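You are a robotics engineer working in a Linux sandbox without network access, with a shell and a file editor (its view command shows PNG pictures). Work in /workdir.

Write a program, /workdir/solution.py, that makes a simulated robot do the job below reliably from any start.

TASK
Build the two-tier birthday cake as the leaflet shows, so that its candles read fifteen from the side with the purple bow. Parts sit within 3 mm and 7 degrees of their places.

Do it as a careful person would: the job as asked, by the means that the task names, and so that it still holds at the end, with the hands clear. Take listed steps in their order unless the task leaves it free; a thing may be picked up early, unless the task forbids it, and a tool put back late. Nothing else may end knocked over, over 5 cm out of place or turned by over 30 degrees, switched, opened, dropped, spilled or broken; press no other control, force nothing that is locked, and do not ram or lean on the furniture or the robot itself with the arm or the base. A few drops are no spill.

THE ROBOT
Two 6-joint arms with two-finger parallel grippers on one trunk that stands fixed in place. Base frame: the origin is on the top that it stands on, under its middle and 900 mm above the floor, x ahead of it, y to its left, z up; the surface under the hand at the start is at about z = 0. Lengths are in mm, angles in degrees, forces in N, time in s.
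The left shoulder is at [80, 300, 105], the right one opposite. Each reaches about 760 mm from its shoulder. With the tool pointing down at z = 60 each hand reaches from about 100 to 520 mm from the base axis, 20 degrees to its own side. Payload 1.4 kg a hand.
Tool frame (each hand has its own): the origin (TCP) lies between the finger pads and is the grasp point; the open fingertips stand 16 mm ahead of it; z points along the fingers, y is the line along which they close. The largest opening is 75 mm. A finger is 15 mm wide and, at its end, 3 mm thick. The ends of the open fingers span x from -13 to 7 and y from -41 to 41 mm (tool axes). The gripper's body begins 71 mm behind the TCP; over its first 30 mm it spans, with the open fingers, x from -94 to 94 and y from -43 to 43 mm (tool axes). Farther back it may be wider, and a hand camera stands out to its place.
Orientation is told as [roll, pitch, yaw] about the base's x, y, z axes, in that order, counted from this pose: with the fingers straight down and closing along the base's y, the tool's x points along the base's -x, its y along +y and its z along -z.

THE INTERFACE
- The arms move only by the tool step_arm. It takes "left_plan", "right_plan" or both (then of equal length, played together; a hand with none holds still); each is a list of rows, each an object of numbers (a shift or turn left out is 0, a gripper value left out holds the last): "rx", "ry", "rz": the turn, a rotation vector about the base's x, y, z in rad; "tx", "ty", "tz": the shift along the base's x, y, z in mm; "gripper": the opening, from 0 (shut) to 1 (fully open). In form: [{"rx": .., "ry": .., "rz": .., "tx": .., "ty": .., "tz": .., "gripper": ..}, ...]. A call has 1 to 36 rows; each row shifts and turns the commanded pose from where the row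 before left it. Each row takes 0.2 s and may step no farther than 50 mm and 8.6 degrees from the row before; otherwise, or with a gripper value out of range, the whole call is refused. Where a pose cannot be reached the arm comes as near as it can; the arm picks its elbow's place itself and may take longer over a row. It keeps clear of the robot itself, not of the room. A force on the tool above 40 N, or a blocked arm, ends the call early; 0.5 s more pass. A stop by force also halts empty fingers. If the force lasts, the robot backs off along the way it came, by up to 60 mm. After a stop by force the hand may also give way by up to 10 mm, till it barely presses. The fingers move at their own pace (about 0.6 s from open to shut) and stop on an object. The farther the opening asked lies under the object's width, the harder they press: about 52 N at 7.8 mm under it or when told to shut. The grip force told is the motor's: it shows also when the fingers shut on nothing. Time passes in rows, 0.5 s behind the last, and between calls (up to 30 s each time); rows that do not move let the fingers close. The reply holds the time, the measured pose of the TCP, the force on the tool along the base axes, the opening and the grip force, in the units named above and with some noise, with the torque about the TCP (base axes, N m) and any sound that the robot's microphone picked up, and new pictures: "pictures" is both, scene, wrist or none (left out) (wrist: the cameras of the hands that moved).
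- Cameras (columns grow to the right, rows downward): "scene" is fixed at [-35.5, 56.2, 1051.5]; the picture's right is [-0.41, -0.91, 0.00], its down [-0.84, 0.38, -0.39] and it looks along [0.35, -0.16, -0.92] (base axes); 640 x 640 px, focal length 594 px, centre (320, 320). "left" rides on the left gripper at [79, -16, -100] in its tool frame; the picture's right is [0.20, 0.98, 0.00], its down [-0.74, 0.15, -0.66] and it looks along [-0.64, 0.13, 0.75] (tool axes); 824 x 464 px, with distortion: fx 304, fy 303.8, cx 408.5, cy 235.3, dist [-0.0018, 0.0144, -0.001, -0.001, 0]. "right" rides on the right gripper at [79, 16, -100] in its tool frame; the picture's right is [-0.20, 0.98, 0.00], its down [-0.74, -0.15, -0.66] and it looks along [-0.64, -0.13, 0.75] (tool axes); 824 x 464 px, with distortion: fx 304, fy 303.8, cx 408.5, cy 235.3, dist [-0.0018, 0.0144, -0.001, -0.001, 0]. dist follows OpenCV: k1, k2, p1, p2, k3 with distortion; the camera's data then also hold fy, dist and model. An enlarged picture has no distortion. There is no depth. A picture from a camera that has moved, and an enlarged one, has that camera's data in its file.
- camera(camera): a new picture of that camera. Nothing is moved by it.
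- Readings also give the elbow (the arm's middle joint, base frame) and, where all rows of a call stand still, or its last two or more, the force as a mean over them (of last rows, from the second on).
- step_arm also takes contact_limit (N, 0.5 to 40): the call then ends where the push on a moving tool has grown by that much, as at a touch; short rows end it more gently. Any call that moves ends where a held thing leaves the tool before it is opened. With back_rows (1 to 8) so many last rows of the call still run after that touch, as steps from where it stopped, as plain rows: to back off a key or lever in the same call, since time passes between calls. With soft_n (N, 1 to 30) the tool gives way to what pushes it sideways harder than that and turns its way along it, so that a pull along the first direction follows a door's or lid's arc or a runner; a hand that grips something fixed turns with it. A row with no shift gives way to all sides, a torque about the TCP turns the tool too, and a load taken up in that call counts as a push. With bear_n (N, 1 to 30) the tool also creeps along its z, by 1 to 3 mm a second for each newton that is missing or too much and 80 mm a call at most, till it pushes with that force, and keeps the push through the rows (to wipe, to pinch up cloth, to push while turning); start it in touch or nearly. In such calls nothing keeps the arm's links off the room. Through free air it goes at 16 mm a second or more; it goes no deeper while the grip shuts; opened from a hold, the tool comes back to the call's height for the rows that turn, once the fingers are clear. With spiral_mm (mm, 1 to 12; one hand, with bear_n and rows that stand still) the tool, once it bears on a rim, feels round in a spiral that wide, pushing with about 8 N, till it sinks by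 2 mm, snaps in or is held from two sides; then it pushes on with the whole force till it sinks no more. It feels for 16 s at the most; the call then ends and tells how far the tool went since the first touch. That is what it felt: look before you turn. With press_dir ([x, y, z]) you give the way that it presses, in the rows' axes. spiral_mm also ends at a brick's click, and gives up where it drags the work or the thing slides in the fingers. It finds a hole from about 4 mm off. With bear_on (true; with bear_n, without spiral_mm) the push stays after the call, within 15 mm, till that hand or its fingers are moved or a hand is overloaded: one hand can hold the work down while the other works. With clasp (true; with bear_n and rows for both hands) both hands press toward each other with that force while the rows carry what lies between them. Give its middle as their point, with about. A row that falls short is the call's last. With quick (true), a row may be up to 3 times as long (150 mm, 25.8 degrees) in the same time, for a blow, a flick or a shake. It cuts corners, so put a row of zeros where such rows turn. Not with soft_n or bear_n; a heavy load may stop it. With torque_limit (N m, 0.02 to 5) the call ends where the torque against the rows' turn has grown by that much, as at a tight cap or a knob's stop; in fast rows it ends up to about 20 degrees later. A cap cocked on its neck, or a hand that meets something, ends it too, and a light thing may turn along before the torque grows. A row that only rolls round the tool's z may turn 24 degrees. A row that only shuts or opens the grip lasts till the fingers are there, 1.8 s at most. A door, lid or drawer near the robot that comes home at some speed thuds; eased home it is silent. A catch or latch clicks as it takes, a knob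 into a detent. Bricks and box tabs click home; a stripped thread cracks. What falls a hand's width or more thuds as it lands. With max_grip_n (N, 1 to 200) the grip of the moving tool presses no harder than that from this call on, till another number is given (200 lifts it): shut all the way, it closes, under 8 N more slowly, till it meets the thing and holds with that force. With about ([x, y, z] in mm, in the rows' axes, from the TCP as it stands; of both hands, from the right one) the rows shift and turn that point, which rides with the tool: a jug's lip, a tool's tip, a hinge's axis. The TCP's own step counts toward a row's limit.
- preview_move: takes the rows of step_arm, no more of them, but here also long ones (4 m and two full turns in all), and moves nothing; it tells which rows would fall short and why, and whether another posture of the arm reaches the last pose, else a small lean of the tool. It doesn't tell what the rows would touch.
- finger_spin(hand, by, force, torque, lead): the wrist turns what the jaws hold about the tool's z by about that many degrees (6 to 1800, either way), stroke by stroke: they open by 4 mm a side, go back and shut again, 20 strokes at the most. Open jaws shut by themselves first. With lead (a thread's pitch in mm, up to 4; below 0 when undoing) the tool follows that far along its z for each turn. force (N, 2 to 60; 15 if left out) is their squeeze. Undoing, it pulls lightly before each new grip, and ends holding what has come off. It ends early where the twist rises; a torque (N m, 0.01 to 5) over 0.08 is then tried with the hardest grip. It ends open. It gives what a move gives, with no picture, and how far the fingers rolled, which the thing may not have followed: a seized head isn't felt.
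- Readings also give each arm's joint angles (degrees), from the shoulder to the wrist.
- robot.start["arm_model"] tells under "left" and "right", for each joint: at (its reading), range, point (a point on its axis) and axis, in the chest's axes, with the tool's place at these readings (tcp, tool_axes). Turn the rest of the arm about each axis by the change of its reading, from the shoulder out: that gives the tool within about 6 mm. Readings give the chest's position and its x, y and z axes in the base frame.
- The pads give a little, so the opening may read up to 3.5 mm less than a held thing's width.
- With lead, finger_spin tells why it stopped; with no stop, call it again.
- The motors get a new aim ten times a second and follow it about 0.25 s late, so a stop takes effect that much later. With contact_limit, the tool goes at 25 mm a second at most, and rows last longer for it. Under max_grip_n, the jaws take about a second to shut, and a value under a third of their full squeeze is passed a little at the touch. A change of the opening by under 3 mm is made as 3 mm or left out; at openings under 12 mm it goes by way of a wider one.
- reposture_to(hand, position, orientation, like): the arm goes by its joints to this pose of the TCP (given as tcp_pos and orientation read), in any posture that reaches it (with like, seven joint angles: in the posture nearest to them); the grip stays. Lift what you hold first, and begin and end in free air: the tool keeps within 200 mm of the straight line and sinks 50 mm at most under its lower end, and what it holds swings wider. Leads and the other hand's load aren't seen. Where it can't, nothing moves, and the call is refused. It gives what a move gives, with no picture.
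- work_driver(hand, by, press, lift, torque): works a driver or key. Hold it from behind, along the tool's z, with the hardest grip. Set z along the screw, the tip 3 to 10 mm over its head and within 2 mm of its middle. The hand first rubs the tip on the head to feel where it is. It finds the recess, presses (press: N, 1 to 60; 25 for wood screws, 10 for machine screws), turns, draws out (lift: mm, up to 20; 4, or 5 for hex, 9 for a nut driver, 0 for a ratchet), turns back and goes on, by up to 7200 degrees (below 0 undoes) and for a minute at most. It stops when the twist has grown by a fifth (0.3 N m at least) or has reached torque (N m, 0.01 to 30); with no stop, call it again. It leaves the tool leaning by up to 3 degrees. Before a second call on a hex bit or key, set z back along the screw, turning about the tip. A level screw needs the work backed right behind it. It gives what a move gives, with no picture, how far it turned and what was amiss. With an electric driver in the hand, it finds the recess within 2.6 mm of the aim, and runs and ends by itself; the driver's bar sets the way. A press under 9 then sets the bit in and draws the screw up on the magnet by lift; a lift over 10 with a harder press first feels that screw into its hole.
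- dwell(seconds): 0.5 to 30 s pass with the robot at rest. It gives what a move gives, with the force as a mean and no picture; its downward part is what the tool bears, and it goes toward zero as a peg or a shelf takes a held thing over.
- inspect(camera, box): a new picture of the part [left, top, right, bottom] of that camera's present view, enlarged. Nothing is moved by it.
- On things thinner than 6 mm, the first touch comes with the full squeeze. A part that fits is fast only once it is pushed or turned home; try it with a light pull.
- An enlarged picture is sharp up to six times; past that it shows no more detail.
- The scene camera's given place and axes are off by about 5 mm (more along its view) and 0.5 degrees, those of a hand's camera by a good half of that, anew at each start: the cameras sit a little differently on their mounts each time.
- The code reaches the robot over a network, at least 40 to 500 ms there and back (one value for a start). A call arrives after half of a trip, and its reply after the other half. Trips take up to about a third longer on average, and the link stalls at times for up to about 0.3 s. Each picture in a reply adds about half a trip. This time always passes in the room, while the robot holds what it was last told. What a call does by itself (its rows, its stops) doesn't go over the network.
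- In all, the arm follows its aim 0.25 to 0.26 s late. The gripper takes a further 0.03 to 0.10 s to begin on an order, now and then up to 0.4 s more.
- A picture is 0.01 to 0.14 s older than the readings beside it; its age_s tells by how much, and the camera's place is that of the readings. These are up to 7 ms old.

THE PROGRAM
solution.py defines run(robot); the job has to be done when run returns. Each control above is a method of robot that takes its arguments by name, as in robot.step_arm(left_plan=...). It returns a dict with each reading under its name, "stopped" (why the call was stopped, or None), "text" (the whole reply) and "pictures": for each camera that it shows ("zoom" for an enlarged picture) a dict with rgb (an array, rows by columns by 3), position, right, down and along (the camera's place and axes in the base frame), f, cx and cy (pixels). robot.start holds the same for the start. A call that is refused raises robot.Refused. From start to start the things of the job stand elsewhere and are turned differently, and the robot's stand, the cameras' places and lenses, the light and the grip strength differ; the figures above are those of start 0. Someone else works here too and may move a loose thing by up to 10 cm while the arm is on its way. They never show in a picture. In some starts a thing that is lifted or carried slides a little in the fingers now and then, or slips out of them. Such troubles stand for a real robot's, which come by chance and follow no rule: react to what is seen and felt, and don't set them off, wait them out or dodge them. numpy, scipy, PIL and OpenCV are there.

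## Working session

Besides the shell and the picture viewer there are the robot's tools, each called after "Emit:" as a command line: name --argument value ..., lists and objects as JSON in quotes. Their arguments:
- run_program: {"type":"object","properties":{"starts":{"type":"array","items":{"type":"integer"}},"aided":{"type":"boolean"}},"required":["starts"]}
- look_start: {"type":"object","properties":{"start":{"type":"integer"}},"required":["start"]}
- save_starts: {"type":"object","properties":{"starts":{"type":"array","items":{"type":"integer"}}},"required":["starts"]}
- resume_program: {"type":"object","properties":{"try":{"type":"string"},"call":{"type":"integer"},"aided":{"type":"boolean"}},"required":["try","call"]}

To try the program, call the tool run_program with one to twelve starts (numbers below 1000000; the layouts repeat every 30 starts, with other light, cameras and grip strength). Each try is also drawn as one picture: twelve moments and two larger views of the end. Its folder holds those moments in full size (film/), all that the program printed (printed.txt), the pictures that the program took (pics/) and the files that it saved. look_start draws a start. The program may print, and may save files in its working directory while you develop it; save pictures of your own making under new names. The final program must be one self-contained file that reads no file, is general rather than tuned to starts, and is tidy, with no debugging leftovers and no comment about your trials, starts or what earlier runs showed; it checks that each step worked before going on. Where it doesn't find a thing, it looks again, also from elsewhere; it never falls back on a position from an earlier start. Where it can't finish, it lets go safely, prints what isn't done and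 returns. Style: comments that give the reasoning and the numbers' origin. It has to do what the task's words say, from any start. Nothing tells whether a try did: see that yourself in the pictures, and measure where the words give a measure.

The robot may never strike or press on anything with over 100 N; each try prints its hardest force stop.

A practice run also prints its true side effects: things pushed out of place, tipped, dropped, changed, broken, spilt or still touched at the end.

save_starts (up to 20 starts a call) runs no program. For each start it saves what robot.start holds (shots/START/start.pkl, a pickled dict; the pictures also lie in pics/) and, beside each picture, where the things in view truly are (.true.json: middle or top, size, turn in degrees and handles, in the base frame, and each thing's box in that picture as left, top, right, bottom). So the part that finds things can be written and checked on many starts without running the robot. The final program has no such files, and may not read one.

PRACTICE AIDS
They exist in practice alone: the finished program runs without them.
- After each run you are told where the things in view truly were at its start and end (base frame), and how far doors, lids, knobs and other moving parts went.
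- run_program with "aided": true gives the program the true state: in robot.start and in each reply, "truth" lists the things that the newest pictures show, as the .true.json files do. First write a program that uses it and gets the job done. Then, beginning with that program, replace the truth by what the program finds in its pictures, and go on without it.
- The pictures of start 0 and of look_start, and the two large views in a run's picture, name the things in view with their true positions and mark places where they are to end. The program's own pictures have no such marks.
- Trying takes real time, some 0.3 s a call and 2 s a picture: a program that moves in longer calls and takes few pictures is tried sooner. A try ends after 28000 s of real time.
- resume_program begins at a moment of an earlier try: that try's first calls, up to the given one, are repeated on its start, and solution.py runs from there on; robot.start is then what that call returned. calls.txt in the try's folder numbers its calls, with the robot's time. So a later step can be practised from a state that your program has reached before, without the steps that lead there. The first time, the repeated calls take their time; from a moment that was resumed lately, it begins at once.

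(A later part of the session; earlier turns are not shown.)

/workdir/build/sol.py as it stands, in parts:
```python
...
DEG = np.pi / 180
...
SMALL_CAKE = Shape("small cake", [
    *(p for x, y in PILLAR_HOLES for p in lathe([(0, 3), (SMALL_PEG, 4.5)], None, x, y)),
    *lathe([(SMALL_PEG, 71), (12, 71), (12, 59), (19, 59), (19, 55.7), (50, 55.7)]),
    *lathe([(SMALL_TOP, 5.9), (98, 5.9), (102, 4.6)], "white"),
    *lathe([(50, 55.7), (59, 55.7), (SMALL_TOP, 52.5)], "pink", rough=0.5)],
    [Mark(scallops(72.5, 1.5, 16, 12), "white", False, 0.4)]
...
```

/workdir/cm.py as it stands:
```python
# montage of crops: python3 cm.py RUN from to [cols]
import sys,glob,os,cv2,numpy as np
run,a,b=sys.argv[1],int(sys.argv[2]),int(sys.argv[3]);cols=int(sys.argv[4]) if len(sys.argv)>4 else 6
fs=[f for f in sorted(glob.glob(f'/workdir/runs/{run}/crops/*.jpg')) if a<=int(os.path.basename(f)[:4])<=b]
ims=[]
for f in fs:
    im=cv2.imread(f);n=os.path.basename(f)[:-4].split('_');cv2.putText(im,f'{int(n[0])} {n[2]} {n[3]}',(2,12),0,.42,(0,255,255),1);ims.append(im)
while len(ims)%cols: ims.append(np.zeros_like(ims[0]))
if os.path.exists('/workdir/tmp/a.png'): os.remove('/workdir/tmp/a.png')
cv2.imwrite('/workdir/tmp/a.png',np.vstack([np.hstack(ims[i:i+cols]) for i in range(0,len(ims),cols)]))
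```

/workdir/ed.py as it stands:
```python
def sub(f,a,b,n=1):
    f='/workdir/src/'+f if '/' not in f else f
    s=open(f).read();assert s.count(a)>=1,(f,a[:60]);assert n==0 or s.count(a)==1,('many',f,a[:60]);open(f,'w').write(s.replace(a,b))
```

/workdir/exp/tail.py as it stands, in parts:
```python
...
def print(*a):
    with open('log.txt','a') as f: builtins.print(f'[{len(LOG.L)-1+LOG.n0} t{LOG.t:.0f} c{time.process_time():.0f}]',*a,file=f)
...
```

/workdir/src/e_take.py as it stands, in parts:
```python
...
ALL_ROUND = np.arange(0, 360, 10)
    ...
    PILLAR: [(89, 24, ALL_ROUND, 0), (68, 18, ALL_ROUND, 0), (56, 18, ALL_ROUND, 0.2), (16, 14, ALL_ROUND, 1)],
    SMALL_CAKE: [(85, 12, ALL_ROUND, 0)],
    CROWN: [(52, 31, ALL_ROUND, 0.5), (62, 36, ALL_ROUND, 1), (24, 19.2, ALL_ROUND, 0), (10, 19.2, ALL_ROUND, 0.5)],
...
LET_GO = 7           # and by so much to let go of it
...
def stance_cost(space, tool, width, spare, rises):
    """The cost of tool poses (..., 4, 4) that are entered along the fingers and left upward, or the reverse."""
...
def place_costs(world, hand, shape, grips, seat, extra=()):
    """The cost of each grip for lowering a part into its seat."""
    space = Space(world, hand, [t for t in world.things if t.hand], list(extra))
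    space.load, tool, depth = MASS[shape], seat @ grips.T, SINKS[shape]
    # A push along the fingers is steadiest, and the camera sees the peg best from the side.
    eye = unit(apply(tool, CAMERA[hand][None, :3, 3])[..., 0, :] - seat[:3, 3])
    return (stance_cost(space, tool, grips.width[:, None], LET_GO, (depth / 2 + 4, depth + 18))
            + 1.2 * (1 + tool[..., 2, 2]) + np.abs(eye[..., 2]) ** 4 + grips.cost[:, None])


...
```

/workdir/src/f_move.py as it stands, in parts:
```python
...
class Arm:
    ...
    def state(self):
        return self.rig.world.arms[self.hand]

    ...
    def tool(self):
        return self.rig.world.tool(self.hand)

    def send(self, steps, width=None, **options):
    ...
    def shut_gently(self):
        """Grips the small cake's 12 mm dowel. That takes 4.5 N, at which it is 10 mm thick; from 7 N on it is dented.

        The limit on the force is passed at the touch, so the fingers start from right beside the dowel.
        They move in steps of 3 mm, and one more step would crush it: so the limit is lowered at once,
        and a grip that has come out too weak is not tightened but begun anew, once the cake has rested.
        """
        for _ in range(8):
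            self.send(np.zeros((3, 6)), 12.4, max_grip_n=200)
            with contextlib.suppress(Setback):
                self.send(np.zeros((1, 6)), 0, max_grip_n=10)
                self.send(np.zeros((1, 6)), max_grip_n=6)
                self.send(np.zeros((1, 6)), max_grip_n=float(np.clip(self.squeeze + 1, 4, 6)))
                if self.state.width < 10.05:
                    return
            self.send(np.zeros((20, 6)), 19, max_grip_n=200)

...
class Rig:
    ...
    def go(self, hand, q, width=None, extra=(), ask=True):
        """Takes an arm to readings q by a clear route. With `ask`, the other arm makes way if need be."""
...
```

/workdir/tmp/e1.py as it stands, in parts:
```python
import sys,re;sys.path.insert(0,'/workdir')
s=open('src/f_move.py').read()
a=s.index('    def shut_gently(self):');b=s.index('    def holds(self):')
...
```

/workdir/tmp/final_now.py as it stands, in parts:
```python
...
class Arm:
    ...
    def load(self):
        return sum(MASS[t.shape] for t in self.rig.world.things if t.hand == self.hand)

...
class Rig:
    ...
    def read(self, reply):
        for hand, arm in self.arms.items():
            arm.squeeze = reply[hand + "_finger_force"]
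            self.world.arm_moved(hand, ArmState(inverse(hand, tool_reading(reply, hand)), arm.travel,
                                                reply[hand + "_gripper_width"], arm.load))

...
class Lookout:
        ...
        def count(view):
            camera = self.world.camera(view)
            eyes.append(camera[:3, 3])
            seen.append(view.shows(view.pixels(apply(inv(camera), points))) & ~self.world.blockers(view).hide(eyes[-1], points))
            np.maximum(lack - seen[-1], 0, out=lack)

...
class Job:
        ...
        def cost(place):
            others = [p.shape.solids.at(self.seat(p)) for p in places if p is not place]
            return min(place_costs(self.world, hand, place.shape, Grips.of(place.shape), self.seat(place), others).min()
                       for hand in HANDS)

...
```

```bash
cd /workdir && cat > tmp/lb.py <<'EOF'
import pickle,numpy as np
for run,n,h in (('027_start183',702,'right'),('027_start209',557,'right'),('026_start35',455,'right'),('027_start184',768,'right'),('027_start198',644,'right'),('027_start200',704,'right'),('027_start209',623,'left')):
    L=pickle.load(open(f'runs/{run}/log.pkl','rb'))
    if len(L)<n+6 or run.startswith('026'):
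        t=open(f'runs/{run}/log.txt').readline();n-=int(t[1:].split()[0])
    def tr(k,name): return [(x['centre'],x['yaw'],x['tilt']) for x in L[k][2].get('truth',[]) if x['name']==name]
    print(run,'tcp move',np.round(np.subtract(L[n+2][2][h+'_tcp_pos'],L[n+1][2][h+'_tcp_pos']),1),L[n+2][2][h+'_finger_force'],L[n+2][2]['text'].count('sound'),'big',tr(n,'large pink cake'),tr(n+4,'large pink cake'))
    for k in (n+1,n+2,n+4): print('    ',[(int(c[0]),int(c[1]),int(c[2]),int(y),t) for c,y,t in tr(k,'white cake pillar')])
EOF
python3 tmp/lb.py; sed -n 160,200p src/b_shapes.py; grep -n "def squeezed" -A14 src/b_shapes.py
```

```text
027_start183 tcp move [ 1.2 -0.5 -0.2] 0.0 0 big [([203.0, -20.0, 40.0], 1.0, 0)] [([203.0, -20.0, 40.0], 1.0, 0)]
     [(171, 12, 95, 154, 0), (234, 13, 95, 71, 0), (235, -51, 95, -140, 1)]
     [(171, 12, 95, 152, 0), (235, 13, 95, 76, 0), (235, -51, 95, -144, 0)]
     [(171, 12, 95, 152, 0), (235, 13, 95, 76, 0), (235, -51, 95, -144, 0)]
027_start209 tcp move [1.4 0.8 0.4] 0.0 0 big [([231.0, -54.0, 40.0], 81.0, 0)] [([231.0, -53.0, 40.0], 81.0, 0)]
     [(268, -27, 95, 13, 0), (204, -17, 94, -152, 0), (194, -80, 94, -64, 0)]
     [(268, -27, 95, 21, 0), (204, -17, 95, -157, 0), (194, -81, 95, -96, 0)]
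     [(268, -27, 95, 21, 0), (204, -17, 95, -157, 0), (194, -81, 95, -96, 0)]
026_start35 tcp move [-0.1  0.2 -0.2] 5.5 0 big [([294.0, -148.0, 40.0], -171.0, 0)] [([294.0, -148.0, 40.0], -171.0, 0)]
     [(331, -175, 95, 82, 0), (320, -112, 95, 51, 0), (257, -121, 95, 85, 0), (267, -184, 95, -175, 0)]
     [(331, -175, 95, 82, 0), (320, -112, 95, 51, 0), (257, -121, 95, 85, 0), (267, -184, 95, -175, 0)]
     [(331, -175, 95, 82, 0), (320, -112, 95, 51, 0), (257, -121, 95, 85, 0), (267, -184, 95, -175, 0)]
027_start184 tcp move [ 0.7  0.6 -0.3] 0.1 0 big [([275.0, -122.0, 40.0], -93.0, 0)] [([274.0, -122.0, 40.0], -93.0, 0)]
     [(245, -88, 94, 53, 0), (309, -91, 94, 151, 0), (305, -156, 94, -89, 0), (241, -152, 94, -15, 0)]
     [(246, -87, 95, 56, 3), (309, -92, 95, 164, 1), (306, -154, 95, -98, 2), (241, -151, 95, -27, 3)]
     [(244, -88, 95, 48, 0), (308, -91, 95, 170, 0), (304, -155, 95, -106, 0), (240, -151, 95, -42, 0)]
027_start198 tcp move [-0.4 -0.4  0.1] 0.1 0 big [([300.0, -30.0, 40.0], -178.0, 0)] [([299.0, -30.0, 40.0], -178.0, 0)]
     [(269, -63, 95, -106, 0), (266, 2, 95, -70, 0), (333, -60, 95, -16, 1), (330, 4, 95, -70, 0)]
     [(269, -63, 95, -99, 0), (267, 0, 95, -66, 0), (333, -60, 95, 5, 0), (330, 3, 95, -67, 0)]
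     [(269, -63, 95, -99, 0), (267, 0, 95, -66, 0), (333, -60, 95, 5, 0), (330, 3, 95, -67, 0)]
027_start200 tcp move [0.1 1.  0.5] 1.0 0 big [([273.0, -148.0, 40.0], 95.0, 0)] [([272.0, -149.0, 40.0], 95.0, 0)]
     [(239, -118, 95, 60, 1), (303, -113, 95, -51, 0), (308, -177, 95, 158, 0), (243, -183, 95, -149, 0)]
     [(238, -119, 96, 37, 0), (302, -114, 96, -55, 1), (307, -177, 95, 129, 2), (243, -183, 96, -147, 2)]
     [(238, -120, 95, 19, 0), (302, -115, 95, -60, 0), (306, -178, 95, 116, 0), (242, -183, 95, -117, 0)]
027_start209 tcp move [ 1.5 -1.   0.7] 0.1 0 big [([231.0, -53.0, 40.0], 81.0, 0)] [([231.0, -53.0, 40.0], 81.0, 0)]
     [(267, -27, 95, 30, 0), (205, -17, 95, -157, 0), (257, -90, 95, 96, 0), (194, -80, 95, -103, 0)]
     [(268, -27, 95, 23, 1), (205, -16, 95, -173, 1), (258, -89, 96, 83, 0), (195, -79, 95, -71, 0)]
     [(267, -26, 95, 24, 0), (204, -16, 95, -172, 0), (257, -89, 95, 95, 0), (194, -79, 95, -70, 0)]

def scallops(radius, depth, count, z):
    ring = circle(1, 0, n=8 * count)
    return ring * (radius + depth * np.cos(count * np.arctan2(ring[:, 1:2], ring[:, :1]))) + (0, 0, z)


BIG_TOP, SMALL_TOP, SMALL_PEG, CANDLE_PEG = 80.0, 62.0, 8.0, 18.0
PILLAR_HOLES = [(31.9 * a, 31.9 * b) for a in (1, -1) for b in (1, -1)]
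ROSE_HOLES = {"yellow rose": [(78.8, 0.0), (-78.8, 0.0)], "red rose": [(0.0, 78.8), (0.0, -78.8)]}
SLOTS = {"candle 1": (30.0, -18.0), "candle 5": (30.0, 18.0)}

BIG_CAKE = Shape("large cake", lathe([(0, 120), (3, 120), (3, 106), (12, 106), (12, 101), (BIG_TOP, 101)]), [
    *(Mark(circle(8, BIG_TOP, x, y), "icing", rough=0.5) for x, y in PILLAR_HOLES),
    *(Mark(circle(4, BIG_TOP, x, y, 12), "icing", rough=0.5) for holes in ROSE_HOLES.values() for x, y in holes),
    Mark(circle(119.8, 3.5, n=120), "gold", False, 0.7)])
PILLAR = Shape("pillar", lathe([(0, 3.5), (7, 7), (32, 7), (32, 12), (37, 12), (42, 9), (80, 9), (85, 12), (94, 12)],
                               "white"), round_=True)
ROSES = {name: Shape(name, lathe([(0, 1), (5, 2.55), (24, 2.55)], "green")
                     + lathe([(24, 7), (33, 15), (37, 15), (47, 7.5)], name.split()[0], rough=RAGGED), round_=True)
         for name in ROSE_HOLES}
SMALL_CAKE = Shape("small cake", [
    *(p for x, y in PILLAR_HOLES for p in lathe([(0, 3), (SMALL_PEG, 4.5)], None, x, y)),
    *lathe([(SMALL_PEG, 71), (12, 71), (12, 59), (19, 59), (19, 55.7), (50, 55.7)]),
    *lathe([(SMALL_TOP, 5.9), (98, 5.9), (102, 4.6)], "white"),
    *lathe([(50, 55.7), (59, 55.7), (SMALL_TOP, 52.5)], "pink", rough=0.5)],
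    [Mark(scallops(72.5, 1.5, 16, 12), "white", False, 0.4)]
    + [Mark(border([(x + 2.3 * a, y + 5.3 * b, SMALL_TOP) for a, b in ((1, 1), (-1, 1), (-1, -1), (1, -1))], 1.6), "icing")
       for x, y in SLOTS.values()])
CROWN = Shape("crown", lathe([(0, 9.6), (39, 9.6), (46, 15), (58, 16)], "gold", rough=0.25) + lathe([(58, 16), (70, 19)]),
              round_=True)
BLADE = box((-1.8, 1.8), (-5, 5), (0, CANDLE_PEG))
CANDLES = {
    "candle 1": Shape("candle 1", BLADE + stroke([(-7.4, 4), (7.4, 4)]) + stroke([(0.6, 4), (0.6, 42.2), (-8.2, 34.3)])),
    "candle 5": Shape("candle 5", BLADE + stroke([(8, 42.2), (-6, 42.2), (-6.7, 25.6), (-1, 27.4), (6, 24.7), (9.3, 16),
                                                 (6.5, 7.4), (-0.5, 4), (-5.5, 5.5), (-9.2, 9)]))}

PLANK = box((-139.3, 139.3), (-129.3, 129.3), (0, 9), "wood", 0.7)
RAIL_HOLES = (-93, -31, 31, 93)
BOARDS = {
    "left": Shape("trimmings board",
                  PLANK + box((-78, -42), (-120, 120), (9, 44)) + box((42, 78), (-120, 120), (9, 36)),
121:    def squeezed(self, direction, ratio):
122-        """The shape squeezed to `ratio` of its width in a level direction; it bulges by 2 % across that."""
123-        along, across = unit(direction * (1, 1, 0)), unit(cross(direction, UP))
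124-        M = np.eye(3) + (ratio - 1) * np.outer(along, along) + 0.02 * np.outer(across, across)
125-        return Shape(self.name, [Piece(p.corners @ M, p.colour, p.rough) for p in self.pieces],
126-                     [Mark(m.points @ M, m.colour, m.hole, m.rough) for m in self.marks])
127-
128-
129-def circle(radius, z, x=0.0, y=0.0, n=FACETS):
130-    a = 2 * np.pi * np.arange(n) / n
131-    return np.c_[x + radius * np.cos(a), y + radius * np.sin(a), np.full(n, z)]
132-
133-
134-def lathe(profile, colour=None, x=0.0, y=0.0, rough=0.15):
135-    """A stack of cones through (z, radius) pairs; 1.004 makes the facets straddle the circle."""
```

```bash
cd /workdir && cat > tmp/e2.py <<'EOF'
import sys;sys.path.insert(0,'/workdir')
from ed import sub
sub('f_move.py','''                self.send(np.zeros((1, 6)), max_grip_n=float(np.clip(self.squeeze + 1, 4, 6)))
                if self.state.width < 10.05:
''','''                self.send(np.zeros((1, 6)), max_grip_n=1)
                if self.state.width < (10.15 if self.squeeze > 5 else 9.95):
''')
sub('f_move.py','''        They move in steps of 3 mm, and one more step would crush it: so the limit is lowered at once,
        and a grip''','''        They move in steps of 3 mm, and one more step would crush it. So the limit is lowered at once,
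        which keeps them where they are, and a grip''')
sub('e_take.py',"SMALL_CAKE: [(85, 12, ALL_ROUND, 0)]","SMALL_CAKE: [(85, 12, ALL_ROUND + 5, 0)]")
sub('e_take.py','''    return (stance_cost(space, tool, grips.width[:, None], LET_GO, (depth / 2 + 4, depth + 18))
            + 1.2 * (1 + tool[..., 2, 2]) + np.abs(eye[..., 2]) ** 4 + grips.cost[:, None])
''','''    # The small cake springs back along the fingers' line when it is let go. Unless that is a
    # diagonal of its four pegs, it twists itself off the pillars.
    askew = np.arctan2(grips.T[..., 1, 1], grips.T[..., 0, 1]) / DEG % 90 - 45
    return (stance_cost(space, tool, grips.width[:, None], LET_GO, (depth / 2 + 4, depth + 18))
            + 1.2 * (1 + tool[..., 2, 2]) + np.abs(eye[..., 2]) ** 4 + grips.cost[:, None]
            + np.minimum((askew / 3) ** 2, 30) * (shape is SMALL_CAKE))
''')
EOF
python3 tmp/e2.py; grep -v "  see" runs/027_start195/log.txt | awk '{n=substr($1,2)+0; if(n>=500&&n<=760)print}' | cut -c1-170; ls tmp/*.py | tr '\n' ' '; sed -n 58,90p dv.py
```

```text
[501 t921 c113] gauge gy doubt 1.03 (0s)
[505 t925 c113] gauge gy doubt 0.90 (0s)
[507 t933 c113] change_side True (0s)
[509 t935 c113] gauge gy doubt 0.68 (0s)
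[511 t938 c113] poke (array([-0.1, -0.1, -6.3]), [-2.4, 0.8, 0.6]) (0s)
[517 t944 c113] gauge y doubt 1.93 (0s)
[517 t944 c113] let go [-0.4 -1.6 -0.7] [-1.5, -2.1, 2.9]
[523 t951 c114] sits yellow rose True [-0.2 -0.5 -0.6] tilt 0.3 
[523 t951 c114] sits yellow rose True [-0.2 -0.5 -0.6] tilt 0.3 
[523 t951 c114] sits yellow rose True [-0.2 -0.5 -0.6] tilt 0.3 
[523 t951 c114] checkpoint 523
[523 t951 c114] plan_pick small cake right cost 8.2 w12 z87 lean 10 at [ 331. -415.   23.] from [ 331. -415.   23.] tilt 1 (1s)
[546 t982 c115] shut_gently (9.7, 5.6) (0s)
[549 t985 c115] gauge pw (0s)
[552 t994 c116] refind 0.65 (1s)
[552 t994 c116] gauge pw (1s)
[556 t999 c116] let go [-263.5  -82.9 -108.7] [3.5, -2.0, 1.2]
[561 t1005 c116] checkpoint 561
[561 t1005 c116] plan_pick small cake right cost 3.6 w12 z86 lean 30 at None from [ 332. -419.   21.] tilt 2 (0s)
[577 t1027 c117] shut_gently (9.7, 6.2) (0s)
[580 t1030 c117] gauge pw (0s)
[580 t1030 c117] plan_held small cake right cost 0.5 w12 z84 lean 31 at None (0s)
[586 t1052 c117] change_side True (0s)
[588 t1054 c119] refind 0.44 (1s)
[588 t1054 c119] gauge FAIL doubt 5.16 (2s)
[590 t1061 c119] change_side True (0s)
[592 t1064 c120] refind 0.66 (1s)
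[592 t1064 c120] gauge pw doubt 0.75 (1s)
[595 t1075 c121] change_side True (1s)
[597 t1078 c122] refind 0.6 (1s)
[597 t1078 c122] gauge pw doubt 0.42 (1s)
[601 t1083 c124] refind 0.65 (1s)
[601 t1083 c124] gauge pw doubt 0.47 (2s)
[608 t1093 c124] poke (array([2.9, 3.4, 0.3]), [-2.4, -0.2, -2.7]) (0s)
[610 t1095 c124] gauge pw doubt 0.50 (0s)
[616 t1100 c126] refind 0.5 (1s)
[616 t1100 c126] gauge FAIL doubt 1.16 (1s)
[619 t1114 c126] change_side True (1s)
[621 t1116 c127] refind 0.62 (1s)
[621 t1116 c127] gauge pw doubt 0.43 (1s)
[626 t1123 c127] poke (array([ 1.8,  2.8, -0.7]), [-2.8, -1.5, -2.3]) (0s)
[628 t1126 c128] gauge pw doubt 0.45 (0s)
[634 t1131 c129] refind 0.7 (1s)
[634 t1131 c129] gauge pw doubt 0.45 (1s)
[639 t1138 c129] poke (array([3.1, 2.7, 0.3]), [-2.1, -0.8, -3.3]) (0s)
[641 t1140 c129] gauge pw doubt 0.44 (0s)
[647 t1146 c130] refind 0.66 (1s)
[647 t1146 c130] gauge pw doubt 0.44 (1s)
[649 t1149 c130] poke (array([ 3.2,  2.8, -0.5]), [-3.3, -0.9, -1.5]) (0s)
[651 t1151 c131] gauge FAIL doubt 1.23 (0s)
[657 t1156 c131] refind 0.5 (1s)
[657 t1156 c131] gauge FAIL doubt 1.60 (1s)
[657 t1156 c131] SETBACK the small cake cannot be made out above its place
[659 t1159 c131] the small cake cannot be made out above its place
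[660 t1160 c131] checkpoint 660
[660 t1160 c131] plan_held small cake right cost 0.5 w12 z84 lean 36 at None (0s)
[664 t1171 c132] change_side True (0s)
[666 t1173 c132] gauge pw doubt 1.02 (0s)
[668 t1180 c132] change_side True (0s)
[670 t1182 c133] refind 0.62 (1s)
[670 t1182 c133] gauge pw doubt 0.47 (1s)
[674 t1187 c134] refind 0.51 (1s)
[674 t1187 c134] gauge FAIL doubt 1.17 (1s)
[676 t1194 c134] change_side True (0s)
[678 t1196 c135] refind 0.42 (1s)
[678 t1196 c135] gauge FAIL doubt 1.18 (1s)
[680 t1205 c136] change_side True (0s)
[682 t1207 c136] refind 0.65 (1s)
[682 t1207 c136] gauge pw doubt 0.63 (1s)
[688 t1215 c136] poke (array([3.6, 3.7, 0. ]), [-2.2, -1.5, -3.6]) (0s)
[690 t1217 c137] gauge pw doubt 0.49 (0s)
[696 t1223 c138] refind 0.47 (1s)
[696 t1223 c138] gauge FAIL doubt 1.17 (2s)
[696 t1223 c138] SETBACK the small cake cannot be made out above its place
[698 t1226 c138] the small cake cannot be made out above its place
[699 t1228 c138] checkpoint 699
[699 t1228 c138] plan_held small cake right cost 0.5 w12 z86 lean 41 at None (0s)
[703 t1235 c139] change_side True (0s)
[705 t1237 c139] gauge pw doubt 0.36 (0s)
[709 t1241 c140] refind 0.56 (1s)
[709 t1241 c140] gauge pw doubt 0.34 (1s)
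[716 t1251 c140] poke (array([4.2, 3.5, 0.4]), [-3.0, -0.2, -4.0]) (0s)
[718 t1253 c140] gauge pw doubt 0.33 (0s)
[724 t1258 c141] refind 0.58 (1s)
[724 t1258 c141] gauge pw doubt 0.36 (1s)
[730 t1266 c142] poke (array([3.8, 3.6, 0. ]), [-3.1, -1.0, -4.4]) (0s)
[732 t1268 c142] gauge FAIL doubt 1.22 (0s)
[738 t1274 c143] refind 0.39 (1s)
[738 t1274 c143] gauge FAIL doubt 1.60 (1s)
[740 t1279 c143] change_side True (0s)
[742 t1281 c144] refind 0.56 (1s)
[742 t1281 c144] gauge pw doubt 0.66 (1s)
[744 t1290 c144] change_side True (0s)
[746 t1292 c145] refind 0.6 (1s)
[746 t1292 c145] gauge pw doubt 0.52 (1s)
[754 t1302 c145] poke (array([5.6, 5.1, 0.1]), [-2.7, -0.4, -3.6]) (0s)
[756 t1304 c145] gauge FAIL doubt 1.26 (0s)
tmp/c5.py tmp/e1.py tmp/e2.py tmp/e3.py tmp/e4.py tmp/ev.py tmp/ev2.py tmp/ev3.py tmp/ev4.py tmp/f1.py tmp/fe.py tmp/final_now.py tmp/fr0.py tmp/fr1.py tmp/fr2.py tmp/fs3.py tmp/fsc.py tmp/fsc2.py tmp/gs.py tmp/gs2.py tmp/gs3.py tmp/gs4.py tmp/gs5.py tmp/gs6.py tmp/gs7.py tmp/gx.py tmp/h1.py tmp/la.py tmp/lat.py tmp/lb.py tmp/mkds.py tmp/names.py tmp/nr.py tmp/nr2.py tmp/nr3.py tmp/nrh.py tmp/rv.py tmp/sm.py tmp/t1.py tmp/t2.py tmp/t3.py tmp/tr1.py tmp/v1.py tmp/w1.py tmp/w2.py tmp/w3.py tmp/w4.py tmp/w5.py tmp/w6.py     return im

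def surveyed(s):
    V,TR=views_of(loadrun(f'007_start{s}'));w=World(V[0].arms);w.arms=V[-1].arms;cake=find_landmarks(w,V)
    tt=[truthT(named(TR,n)[0]) for n in ('large pink cake','dark trimmings board','dark tier board','leaflet')]
    cake.T=quarter_turn_nearest(cake.T,tt[0])
    a=np.array([complex(*T[:2,3]) for T in tt]);b=np.array([complex(*t.T[:2,3]) for t in w.things[:4]])
    r=((b-b.mean())*np.conj(a-a.mean())).sum();r/=abs(r);o=b.mean()-r*a.mean()
    w.G=pose((o.real,o.imag,0),rot(2,np.angle(r)));w.tt=tt   # true frame -> estimated frame
    return w,V,TR
ALL={x.name:x for x in (BIG_CAKE,LEAFLET,*BOARDS.values(),*STATIONS,BOTTLE)}
def loadw(f):
    w,V,TR=pickle.load(open(f,'rb'))
    for t in w.things: t.shape=ALL[t.shape.name]
    return w,V,TR
def lean(G): return int(round(np.arctan2(G[2,0],-G[2,2])/DEG))
```

```bash
cd /workdir && grep "small cake" runs/027_start195/log.txt | grep "  see" | awk '{n=substr($1,2)+0; if(n>=549&&n<=660)print}' | cut -c1-140 | head -40; python3 cm.py 027_start195 580 622 6
```

```text
[549 t985 c115]   see r small cake right 0.86 n178/248 s2.3 [ 0.4 -2.2  2.3 -0.6 -0.4 -3.5] err [-1.3  0.   3.2] tilt 1/1
[552 t994 c116]   see r small cake right 0.84 n184/248 s0.6 [-0.1 -0.5 -0.3  0.2  0.1  0.2] err [0.3 1.6 3.1] tilt 0/1
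[561 t1005 c116]   see r small cake  0.79 n233/278 s2.9 [-3.8 -1.8 -2.7  0.7  0.2 -0.1] err [ 0.3 -1.6 -1.3] tilt 2/0
[564 t1013 c116]   see r small cake  0.86 n191/233 s3.9 [ 1.9  0.4  1.3  0.3 -0.6  0.1] err [-0.   0.  -0.3] tilt 1/0
[567 t1016 c117]   see r small cake  0.82 n178/228 s0.8 [ 0.1  0.1  0.   0.1 -0.1  0.1] err [-0.   0.1 -0.3] tilt 1/0
[580 t1030 c117]   see r small cake right 0.80 n136/210 s0.7 [-0.8 -0.1  0.6  1.3  0.5  0.3] err [ 0.3 -0.   0.5] tilt 2/0
[592 t1064 c120]   see l small cake right 0.53 n144/169 s1.8 [ 2.3  2.7 -1.4 -1.7  3.2 -3.8] err [0.2 0.6 0.9] tilt 2/0
[592 t1064 c120]   see r small cake right 0.79 n133/208 s0.9 [-1.   1.8  1.2  0.5  0.3  0.1] err [-1.7 -1.2  2.1] tilt 3/0
[597 t1078 c122]   see l small cake right 0.55 n197/221 s2.5 [ 0.5 -1.3 -0.6 -0.5 -0.1  0.1] err [-0.8 -0.9  1.9] tilt 3/1
[597 t1078 c122]   see r small cake right 0.78 n135/208 s0.9 [-0.   0.1  0.1  0.2  0.1 -0.1] err [-0.9 -0.9  2. ] tilt 3/1
[601 t1083 c124]   see l small cake right 0.66 n190/217 s3.9 [ 0.8 -0.2 -1.  -3.2  0.3 -1.6] err [-1.1 -0.2  0.9] tilt 3/2
[601 t1083 c124]   see r small cake right 0.63 n146/213 s2.3 [ 0.  -0.2  0.4  0.6  0.2 -0.5] err [-0.9 -0.1  1.2] tilt 2/2
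[610 t1095 c124]   see l small cake right 0.74 n194/224 s2.8 [-0.6 -0.4 -0.5 -0.3  0.1 -2.6] err [0.7 1.2 0.3] tilt 1/1
[610 t1095 c124]   see r small cake right 0.73 n135/215 s1.8 [-0.4 -0.1 -0.2  0.3 -0.2 -0.1] err [ 1.  -0.1  0.2] tilt 0/1
[621 t1116 c127]   see l small cake right 0.62 n187/208 s2.5 [ 0.4  0.1 -0.8  1.6  0.  -1.6] err [ 0.6 -0.  -0.1] tilt 2/2
[621 t1116 c127]   see r small cake right 0.68 n137/212 s2.5 [-0.3  1.   0.5  0.1  0.2  0.1] err [-0.2  0.1  0.2] tilt 2/2
[628 t1126 c128]   see l small cake right 0.70 n186/207 s2.5 [-1.  -0.   0.3  1.3  1.4 -1.1] err [0.1 0.8 0.6] tilt 3/2
[628 t1126 c128]   see r small cake right 0.81 n135/213 s2.9 [-0.3 -0.2 -0.8 -0.5  0.2  0.3] err [ 1.  -0.3 -0.8] tilt 2/2
[634 t1131 c129]   see l small cake right 0.62 n188/209 s0.5 [ 0.3  0.6 -0.2  0.1 -0.1 -1.7] err [-0.7  0.5  0.4] tilt 1/1
[634 t1131 c129]   see r small cake right 0.73 n138/209 s2.4 [-0.6 -0.   0.3 -0.3  0.2  0.8] err [-0.6  0.3  0.4] tilt 1/1
[641 t1140 c129]   see l small cake right 0.67 n189/209 s1.5 [-0.2 -0.  -0.1  0.5  1.4 -0.2] err [-1.3  0.5  0.1] tilt 1/1
[641 t1140 c129]   see r small cake right 0.77 n131/206 s2.1 [-0.7  0.1  0.   0.1  0.1  0.3] err [-1.1  0.4  0. ] tilt 1/1
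[647 t1146 c130]   see l small cake right 0.59 n189/209 s0.8 [ 0.2 -0.1 -0.   0.4 -0.1 -0.5] err [-0.3 -0.3  0.3] tilt 1/1
[647 t1146 c130]   see r small cake right 0.74 n131/205 s2.1 [-0.3  0.7  0.1  0.3  0.1  0.2] err [-0.7 -0.3  0.3] tilt 1/1
```

View /workdir/tmp/a.png

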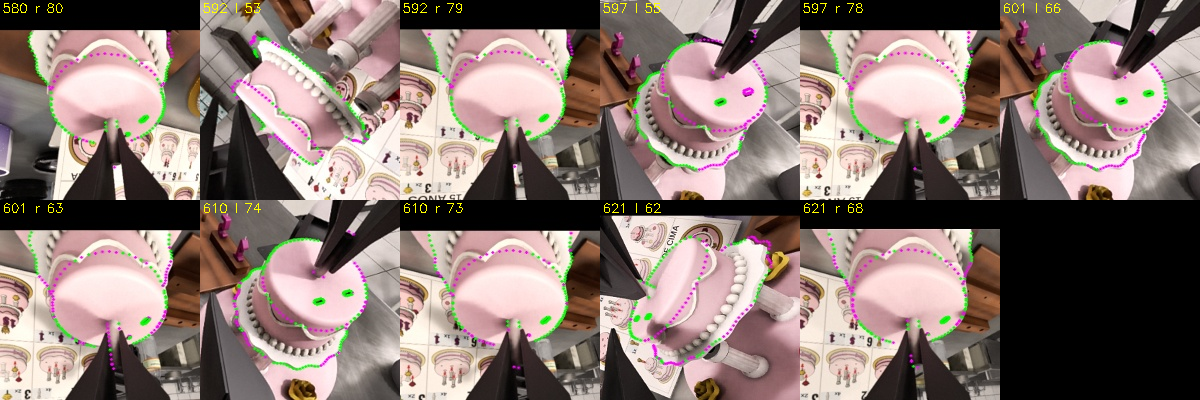

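```bash
cd /workdir && cat > tmp/lc.py <<'EOF'
import pickle,numpy as np,sys
for run in sys.argv[1:]:
    L=pickle.load(open(f'runs/{run}/log.pkl','rb'));T=open(f'runs/{run}/log.txt').read().split('\n');print(run)
    n0=int(T[0][1:].split()[0]) if 'checkpoint' in T[0] else 0
    for i,l in enumerate(T):
        if ' poke ' in l and any('small cake right' in x or 'small cake left' in x for x in T[i-5:i+7]):
            n=int(l[1:].split()[0])-n0
            def tr(k):
                a={x['name']:x for x in L[k][2].get('truth',[])};s,b=a.get('small pink cake'),a.get('large pink cake')
                return None if not(s and b) else (np.subtract(s['centre'],b['centre']).astype(int).tolist(),(s['yaw']-b['yaw']+180)%360-180,s['tilt'])
            print('  ',n+n0,l.split('poke')[1][7:28],'before',tr(n-1),'after',tr(n+1),tr(n+2))
EOF
python3 tmp/lc.py 027_start195 027_start183 027_start184 027_start198 027_start200 027_start209 | head -60
```

```text
027_start195
   608 ([2.9, 3.4, 0.3]), [- before ([-1, -2, 157], 0.0, 2) after ([4, 1, 153], -3.0, 1) ([4, 2, 153], -3.0, 1)
   626 ([ 1.8,  2.8, -0.7]), before ([-1, -2, 158], 1.0, 2) after ([2, 1, 153], 1.0, 2) ([2, 2, 153], 1.0, 2)
   639 ([3.1, 2.7, 0.3]), [- before ([1, -2, 159], 1.0, 2) after ([5, 1, 153], 1.0, 1) ([5, 1, 153], 1.0, 1)
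   649 ([ 3.2,  2.8, -0.5]), before ([0, -2, 158], 1.0, 2) after ([5, 2, 152], 1.0, 2) ([5, 2, 153], 1.0, 2)
   688 ([3.6, 3.7, 0. ]), [- before ([-2, -3, 158], 1.0, 1) after ([3, 0, 153], 1.0, 4) ([3, 0, 153], 1.0, 4)
   716 ([4.2, 3.5, 0.4]), [- before ([-1, -1, 158], 0.0, 1) after ([5, 3, 153], 0.0, 2) ([5, 4, 153], 0.0, 2)
   730 ([3.8, 3.6, 0. ]), [- before ([0, -1, 158], 0.0, 2) after ([5, 3, 153], 1.0, 2) ([6, 3, 153], 1.0, 2)
   754 ([5.6, 5.1, 0.1]), [- before ([0, -1, 159], 0.0, 2) after ([6, 4, 153], -2.0, 4) ([6, 4, 153], -2.0, 4)
   771 ([2.7, 2.7, 0.8]), [- before ([-1, -2, 158], 2.0, 2) after ([5, 1, 153], 4.0, 3) ([5, 1, 153], 4.0, 3)
   808 ([ 3.2,  2.7, -0.1]), before ([-1, -2, 158], 0.0, 1) after ([4, 2, 153], 0.0, 2) ([4, 2, 153], 0.0, 2)
   821 ([4.2, 3.1, 0.3]), [- before ([-1, -2, 159], 0.0, 2) after ([4, 2, 154], 0.0, 1) ([4, 2, 154], 0.0, 1)
   875 ([4.6, 2.4, 0.8]), [- before ([-1, -2, 158], 1.0, 1) after ([5, 1, 153], 1.0, 2) ([5, 1, 153], 1.0, 2)
   886 ([5.4, 4.7, 0.6]), [- before ([-2, -2, 158], 1.0, 1) after ([4, 2, 153], 0.0, 3) ([4, 2, 153], 0.0, 3)
   896 ([5.4, 3.3, 0.4]), [- before ([-2, -3, 156], 1.0, 1) after ([4, 0, 153], 2.0, 3) ([4, 0, 153], 2.0, 3)
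   909 ([4.4, 2.4, 2. ]), [- before ([-2, -3, 156], 1.0, 1) after ([4, 1, 154], 2.0, 2) ([4, 1, 154], 2.0, 3)
   922 ([6.1, 3.1, 2.3]), [- before ([-3, -2, 158], 1.0, 1) after ([5, 1, 154], 2.0, 3) ([5, 1, 154], 2.0, 3)
   932 ([4.2, 3. , 1.1]), [- before ([-3, 0, 156], 2.0, 1) after ([3, 3, 153], 2.0, 0) ([3, 3, 153], 2.0, 1)
   958 ([3.7, 2.1, 0.8]), [- before ([-1, -2, 159], 0.0, 1) after ([4, 0, 153], 0.0, 3) ([4, 0, 153], 0.0, 3)
   1004 ([ 2.8,  2.9, -0.1]), before ([-1, 0, 158], 1.0, 1) after ([3, 2, 153], 1.0, 2) ([3, 2, 153], 1.0, 3)
   1015 ([ 4.1,  2.5, -0.5]), before ([0, -3, 159], 0.0, 0) after ([5, 0, 153], 0.0, 3) ([5, 0, 153], 0.0, 3)
   1035 ([4.1, 3.1, 0.1]), [- before ([0, -2, 158], -1.0, 1) after ([5, 2, 153], -2.0, 3) ([6, 2, 153], -2.0, 3)
   1051 ([4.4, 2.7, 0.2]), [- before ([2, -3, 160], -2.0, 1) after ([7, 0, 153], -2.0, 3) ([7, 0, 153], -2.0, 3)
   1061 ([3. , 2.3, 0.4]), [- before ([1, -2, 158], -1.0, 1) after ([6, 0, 154], -1.0, 3) ([6, 1, 154], -1.0, 3)
   1078 ([2.7, 2. , 0.4]), [- before ([-1, -4, 158], -1.0, 3) after ([3, -2, 154], -1.0, 2) ([3, -1, 154], -1.0, 2)
   1111 ([ 4.4,  2.6, -0.4]), before ([-2, -2, 158], 0.0, 3) after ([5, 2, 153], 1.0, 1) ([5, 2, 153], 1.0, 1)
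   1143 ([ 2.4,  3.3, -0.3]), before ([1, -1, 158], 0.0, 2) after ([5, 2, 153], 0.0, 2) ([5, 2, 153], 0.0, 2)
   1164 ([ 4.9,  2.2, -0.2]), before ([0, -3, 158], 1.0, 2) after ([4, 0, 153], 1.0, 3) ([4, 0, 153], 1.0, 3)
   1176 ([ 3.5,  3.7, -0.3]), before ([-2, -1, 158], 2.0, 2) after ([3, 2, 153], 2.0, 3) ([3, 2, 153], 2.0, 3)
   1186 ([4.3, 3.5, 0.5]), [- before ([-1, -1, 159], 1.0, 1) after ([5, 3, 154], 2.0, 1) ([5, 3, 154], 2.0, 1)
   1199 ([ 2.9,  3.4, -0.3]), before ([-1, -1, 159], 2.0, 1) after ([4, 2, 154], 2.0, 2) ([4, 2, 154], 2.0, 2)
   1210 ([4.7, 2. , 0.4]), [- before ([-1, -1, 159], 1.0, 1) after ([4, 1, 154], 2.0, 3) ([4, 1, 154], 2.0, 3)
027_start183
   672 ([ 1.5,  1.6, -0. ]), before ([2, -2, 158], -1.0, 1) after ([5, 1, 153], -1.0, 0) ([5, 2, 153], -1.0, 0)
   690 ([ 2. ,  3.2, -0.5]), before ([2, -1, 159], -2.0, 1) after ([5, 3, 153], -1.0, 0) ([5, 3, 153], -1.0, 0)
   700 ([ 0.9,  3. , -0.4]), before ([1, -1, 158], -1.0, 1) after ([2, 2, 153], -1.0, 2) ([2, 2, 153], -1.0, 2)
027_start184
   766 ([ 0.2,  0.4, -1. ]), before ([-1, -3, 154], -1.0, 2) after ([2, 1, 153], -1.0, 2) ([2, 1, 153], -1.0, 2)
027_start198
   551 ([ 1.4,  3.1, -0.5]), before ([0, 1, 155], -2.0, 0) after ([2, 4, 153], -3.0, 1) ([2, 4, 153], -4.0, 1)
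   568 ([ 1.7,  2.5, -0.5]), before ([0, -1, 158], 0.0, 0) after ([4, 3, 153], -1.0, 2) ([4, 3, 153], -1.0, 2)
   591 ([ 1. ,  1.4, -0.6]), before ([1, 0, 156], 0.0, 1) after ([3, 2, 153], 0.0, 2) ([3, 2, 153], 0.0, 2)
   601 ([ 2.1,  3.8, -1.1]), before ([0, 0, 156], 1.0, 0) after ([3, 3, 153], 1.0, 3) ([3, 4, 153], 1.0, 3)
   614 ([1.4, 4.2, 0.1]), [- before ([-1, 0, 157], 1.0, 0) after ([2, 5, 153], 1.0, 1) ([3, 5, 153], 1.0, 1)
   626 ([ 2.6,  2. , -0.5]), before ([0, 0, 159], 0.0, 1) after ([3, 3, 153], 1.0, 1) ([3, 3, 153], 1.0, 1)
   642 ([ 0.3,  1.8, -0.4]), before ([-1, 0, 159], 1.0, 0) after ([0, 2, 153], 1.0, 1) ([0, 2, 153], 1.0, 1)
027_start200
   633 ([ 2.5,  2. , -0.5]), before ([-1, 0, 158], -5.0, 1) after ([3, 3, 152], -6.0, 2) ([4, 3, 152], -7.0, 3)
   644 ([ 2.8,  3.1, -0.7]), before ([-1, 0, 158], -2.0, 1) after ([3, 2, 153], -4.0, 3) ([4, 3, 153], -5.0, 3)
   674 ([ 2.4,  1.6, -0.4]), before ([-1, -1, 159], 0.0, 0) after ([3, 2, 154], -1.0, 2) ([3, 3, 154], -1.0, 2)
   689 ([ 4.4,  3.2, -1.7]), before ([-1, -1, 160], 0.0, 1) after ([6, 3, 153], 0.0, 1) ([6, 3, 153], 0.0, 1)
   702 ([ 2.4,  1.9, -0.9]), before ([-1, -1, 159], 0.0, 1) after ([3, 2, 153], 0.0, 2) ([4, 2, 153], 0.0, 3)
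027_start209
   494 ([0.1, 1. , 0.3]), [- before ([0, -1, 157], -2.0, 2) after ([1, 2, 154], -3.0, 1) ([1, 2, 154], -3.0, 1)
   511 ([ 6.2,  3.9, -2. ]), before ([1, -1, 159], -1.0, 1) after ([9, 4, 153], -6.0, 1) ([9, 4, 153], -6.0, 1)
   523 ([ 2.2,  3.8, -1.8]), before ([0, -2, 159], 1.0, 1) after ([5, 4, 152], -2.0, 1) ([5, 4, 152], -2.0, 1)
   535 ([ 0.4,  2.3, -1.4]), before ([1, -2, 158], 1.0, 1) after ([3, 1, 153], 1.0, 2) ([3, 1, 153], 1.0, 2)
   545 ([ 2.4,  2.5, -1.9]), before ([1, -3, 159], 2.0, 1) after ([4, 2, 153], 2.0, 2) ([4, 2, 153], 2.0, 2)
   555 ([ 0.7,  0.8, -0.9]), before ([1, -3, 158], 1.0, 1) after ([3, 0, 153], 1.0, 1) ([3, 0, 153], 1.0, 1)
   621 ([ 0.5, -0.8, -1.1]), before ([-3, 1, 157], -1.0, 1) after ([-2, 0, 153], -1.0, 0) ([-2, 0, 153], -1.0, 0)
```

```bash
cd /workdir && sed -n 1,120p src/b_shapes.py | grep -v "^$" | head -125
```

```text
# ---------------------------------------------------------------- shapes
# All sizes were measured in enlarged pictures. A shape stands on its origin with z up; x is
# the front (the bow's side) and y is to the right of someone who looks at the front.
FACETS = 24
RAGGED = 1.0         # by so many mm a rose's petals stand off its round model
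class Piece:
    """A convex solid. With a colour, its outline is looked for, to within `rough` mm."""
    def __init__(self, corners, colour=None, rough=0.15):
        self.corners, self.colour, self.rough = np.asarray(corners, float), colour, rough
        planes = ConvexHull(self.corners).equations
        planes = planes[np.unique(planes.round(4) + 0.0, axis=0, return_index=True)[1]]
        self.planes = np.resize(planes, (FACETS + 2, 4))
        self.centre = (self.corners.min(0) + self.corners.max(0)) / 2
        self.radius = np.linalg.norm(self.corners - self.centre, axis=1).max()
class Solids:
    """Convex solids in one frame, for tests of sight lines and of clearance."""
    def __init__(self, planes, centres, radii):
        self.planes, self.centres, self.radii = planes, centres, radii
    @classmethod
    def of(cls, pieces):
        return cls(*(np.array([getattr(p, key) for p in pieces]) for key in ("planes", "centre", "radius")))
    @classmethod
    def join(cls, sets):
        return cls(*(np.concatenate([getattr(s, key) for s in sets]) for key in ("planes", "centres", "radii")))
    def at(self, T):
        normals = self.planes[..., :3] @ T[:3, :3].T
        offsets = self.planes[..., 3] - normals @ T[:3, 3]
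        return Solids(np.concatenate([normals, offsets[..., None]], -1), apply(T, self.centres), self.radii)
    def first_hit(self, eye, rays, grow=0.0):
        """How far each unit ray goes from the eye till it meets a solid, grown by `grow`."""
        to_centre = self.centres - eye
        along = np.maximum(to_centre @ rays.T, 0)
        near = (to_centre ** 2).sum(1)[:, None] - along ** 2 < (self.radii[:, None] + max(grow, 0)) ** 2
        hit = np.full(len(rays), np.inf)
        for k in np.flatnonzero(near.any(1)):
            which = np.flatnonzero(near[k])
            normals = self.planes[k, :, :3]
            slope = normals @ rays[which].T + 1e-12
            meet = (grow - normals @ eye - self.planes[k, :, 3])[:, None] / slope
            enter = np.where(slope < 0, meet, 0).max(0, initial=0)
            leave = np.where(slope > 0, meet, np.inf).min(0)
            hit[which] = np.minimum(hit[which], np.where(enter < leave, enter, np.inf))
        return hit
    def hide(self, eye, points, grow=0.0):
        return self.first_hit(eye, unit(points - eye), grow) < np.linalg.norm(points - eye, axis=1)
    def gap(self, points, radii, far=40.0):
        """The gap of each sphere (..., 3) to the nearest solid: a lower bound, `far` at most."""
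        flat = points.reshape(-1, 3).astype(np.float32)
        radii = np.broadcast_to(radii, points.shape[:-1]).ravel().astype(np.float32)
        gaps = np.full(len(flat), far, np.float32)
        if len(flat):
            reach = radii.max() + far
            outside = np.maximum(np.maximum(flat.min(0) - self.centres, self.centres - flat.max(0)), 0)
            x, y, z = flat.T.copy()
            for k in np.flatnonzero(np.linalg.norm(outside, axis=1) < self.radii + reach):
                a, b, c = self.centres[k].astype(np.float32)
                apart = np.sqrt((x - a) ** 2 + (y - b) ** 2 + (z - c) ** 2) - np.float32(self.radii[k]) - radii
                which = np.flatnonzero(apart < gaps)
                planes = self.planes[k].astype(np.float32)
                flat_gap = (planes[:, :3] @ flat[which].T + planes[:, 3:]).max(0) - radii[which]
                gaps[which] = np.minimum(gaps[which], np.maximum(flat_gap, apart[which]))
        return gaps.reshape(points.shape[:-1])
class Mark:
    """A flat curve, anticlockwise from its visible side, with `colour` round it or inside it."""
    def __init__(self, points, colour, hole=True, rough=0.15):
        self.points, self.colour, self.hole, self.rough = np.asarray(points, float), colour, hole, rough
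        self.tangents = unit(np.roll(self.points, -1, 0) - np.roll(self.points, 1, 0))
        self.normal = unit(cross(self.points - self.points.mean(0), self.tangents).sum(0))
        self.outward = cross(self.tangents, self.normal) * (-1 if hole else 1)
class Shape:
    def __init__(self, name, pieces, marks=(), round_=False):
        self.name, self.pieces, self.marks, self.round = name, pieces, marks, round_
        self.solids = Solids.of(pieces)
        corners = np.vstack([p.corners for p in pieces])
        self.corners = corners[ConvexHull(corners).vertices]
        self.middle = pose((0, 0, corners[:, 2].max() / 2))
        self.radius = np.linalg.norm(corners - self.middle[:3, 3], axis=1).max()
    def samples(self):
        """For each colour, the top's first, some points that have it and some just beside them."""
        cloud = np.random.default_rng(0).uniform(self.corners.min(0) - 9, self.corners.max(0) + 9, (20000, 3))
        clear, found = self.solids.gap(cloud, 0) > 3, {}
        for colour in dict.fromkeys(p.colour for p in self.pieces[::-1] if p.colour):
            gap = Solids.of([p for p in self.pieces if p.colour == colour]).gap(cloud, 0)
            found[colour] = cloud[gap < -1.2][:20], cloud[clear & (gap < 8)][:24]
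        return found
    def skin(self):
        """Up to 60 corners, spread over the shape, that stand for it in tests of clearance."""
        corners = np.vstack([p.corners for p in self.pieces])
        chosen, apart = [], np.linalg.norm(corners - corners.mean(0), axis=1)
        while len(chosen) < 60 and apart.max() > 11:
            chosen.append(corners[apart.argmax()])
            apart = np.minimum(apart, np.linalg.norm(corners - chosen[-1], axis=1))
        return np.array(chosen)
    def moved(self, T, twist):
        """Poses T changed by twists in the shape's own axes, about its middle."""
        return T @ self.middle @ from_twist(twist) @ inv(self.middle)
```

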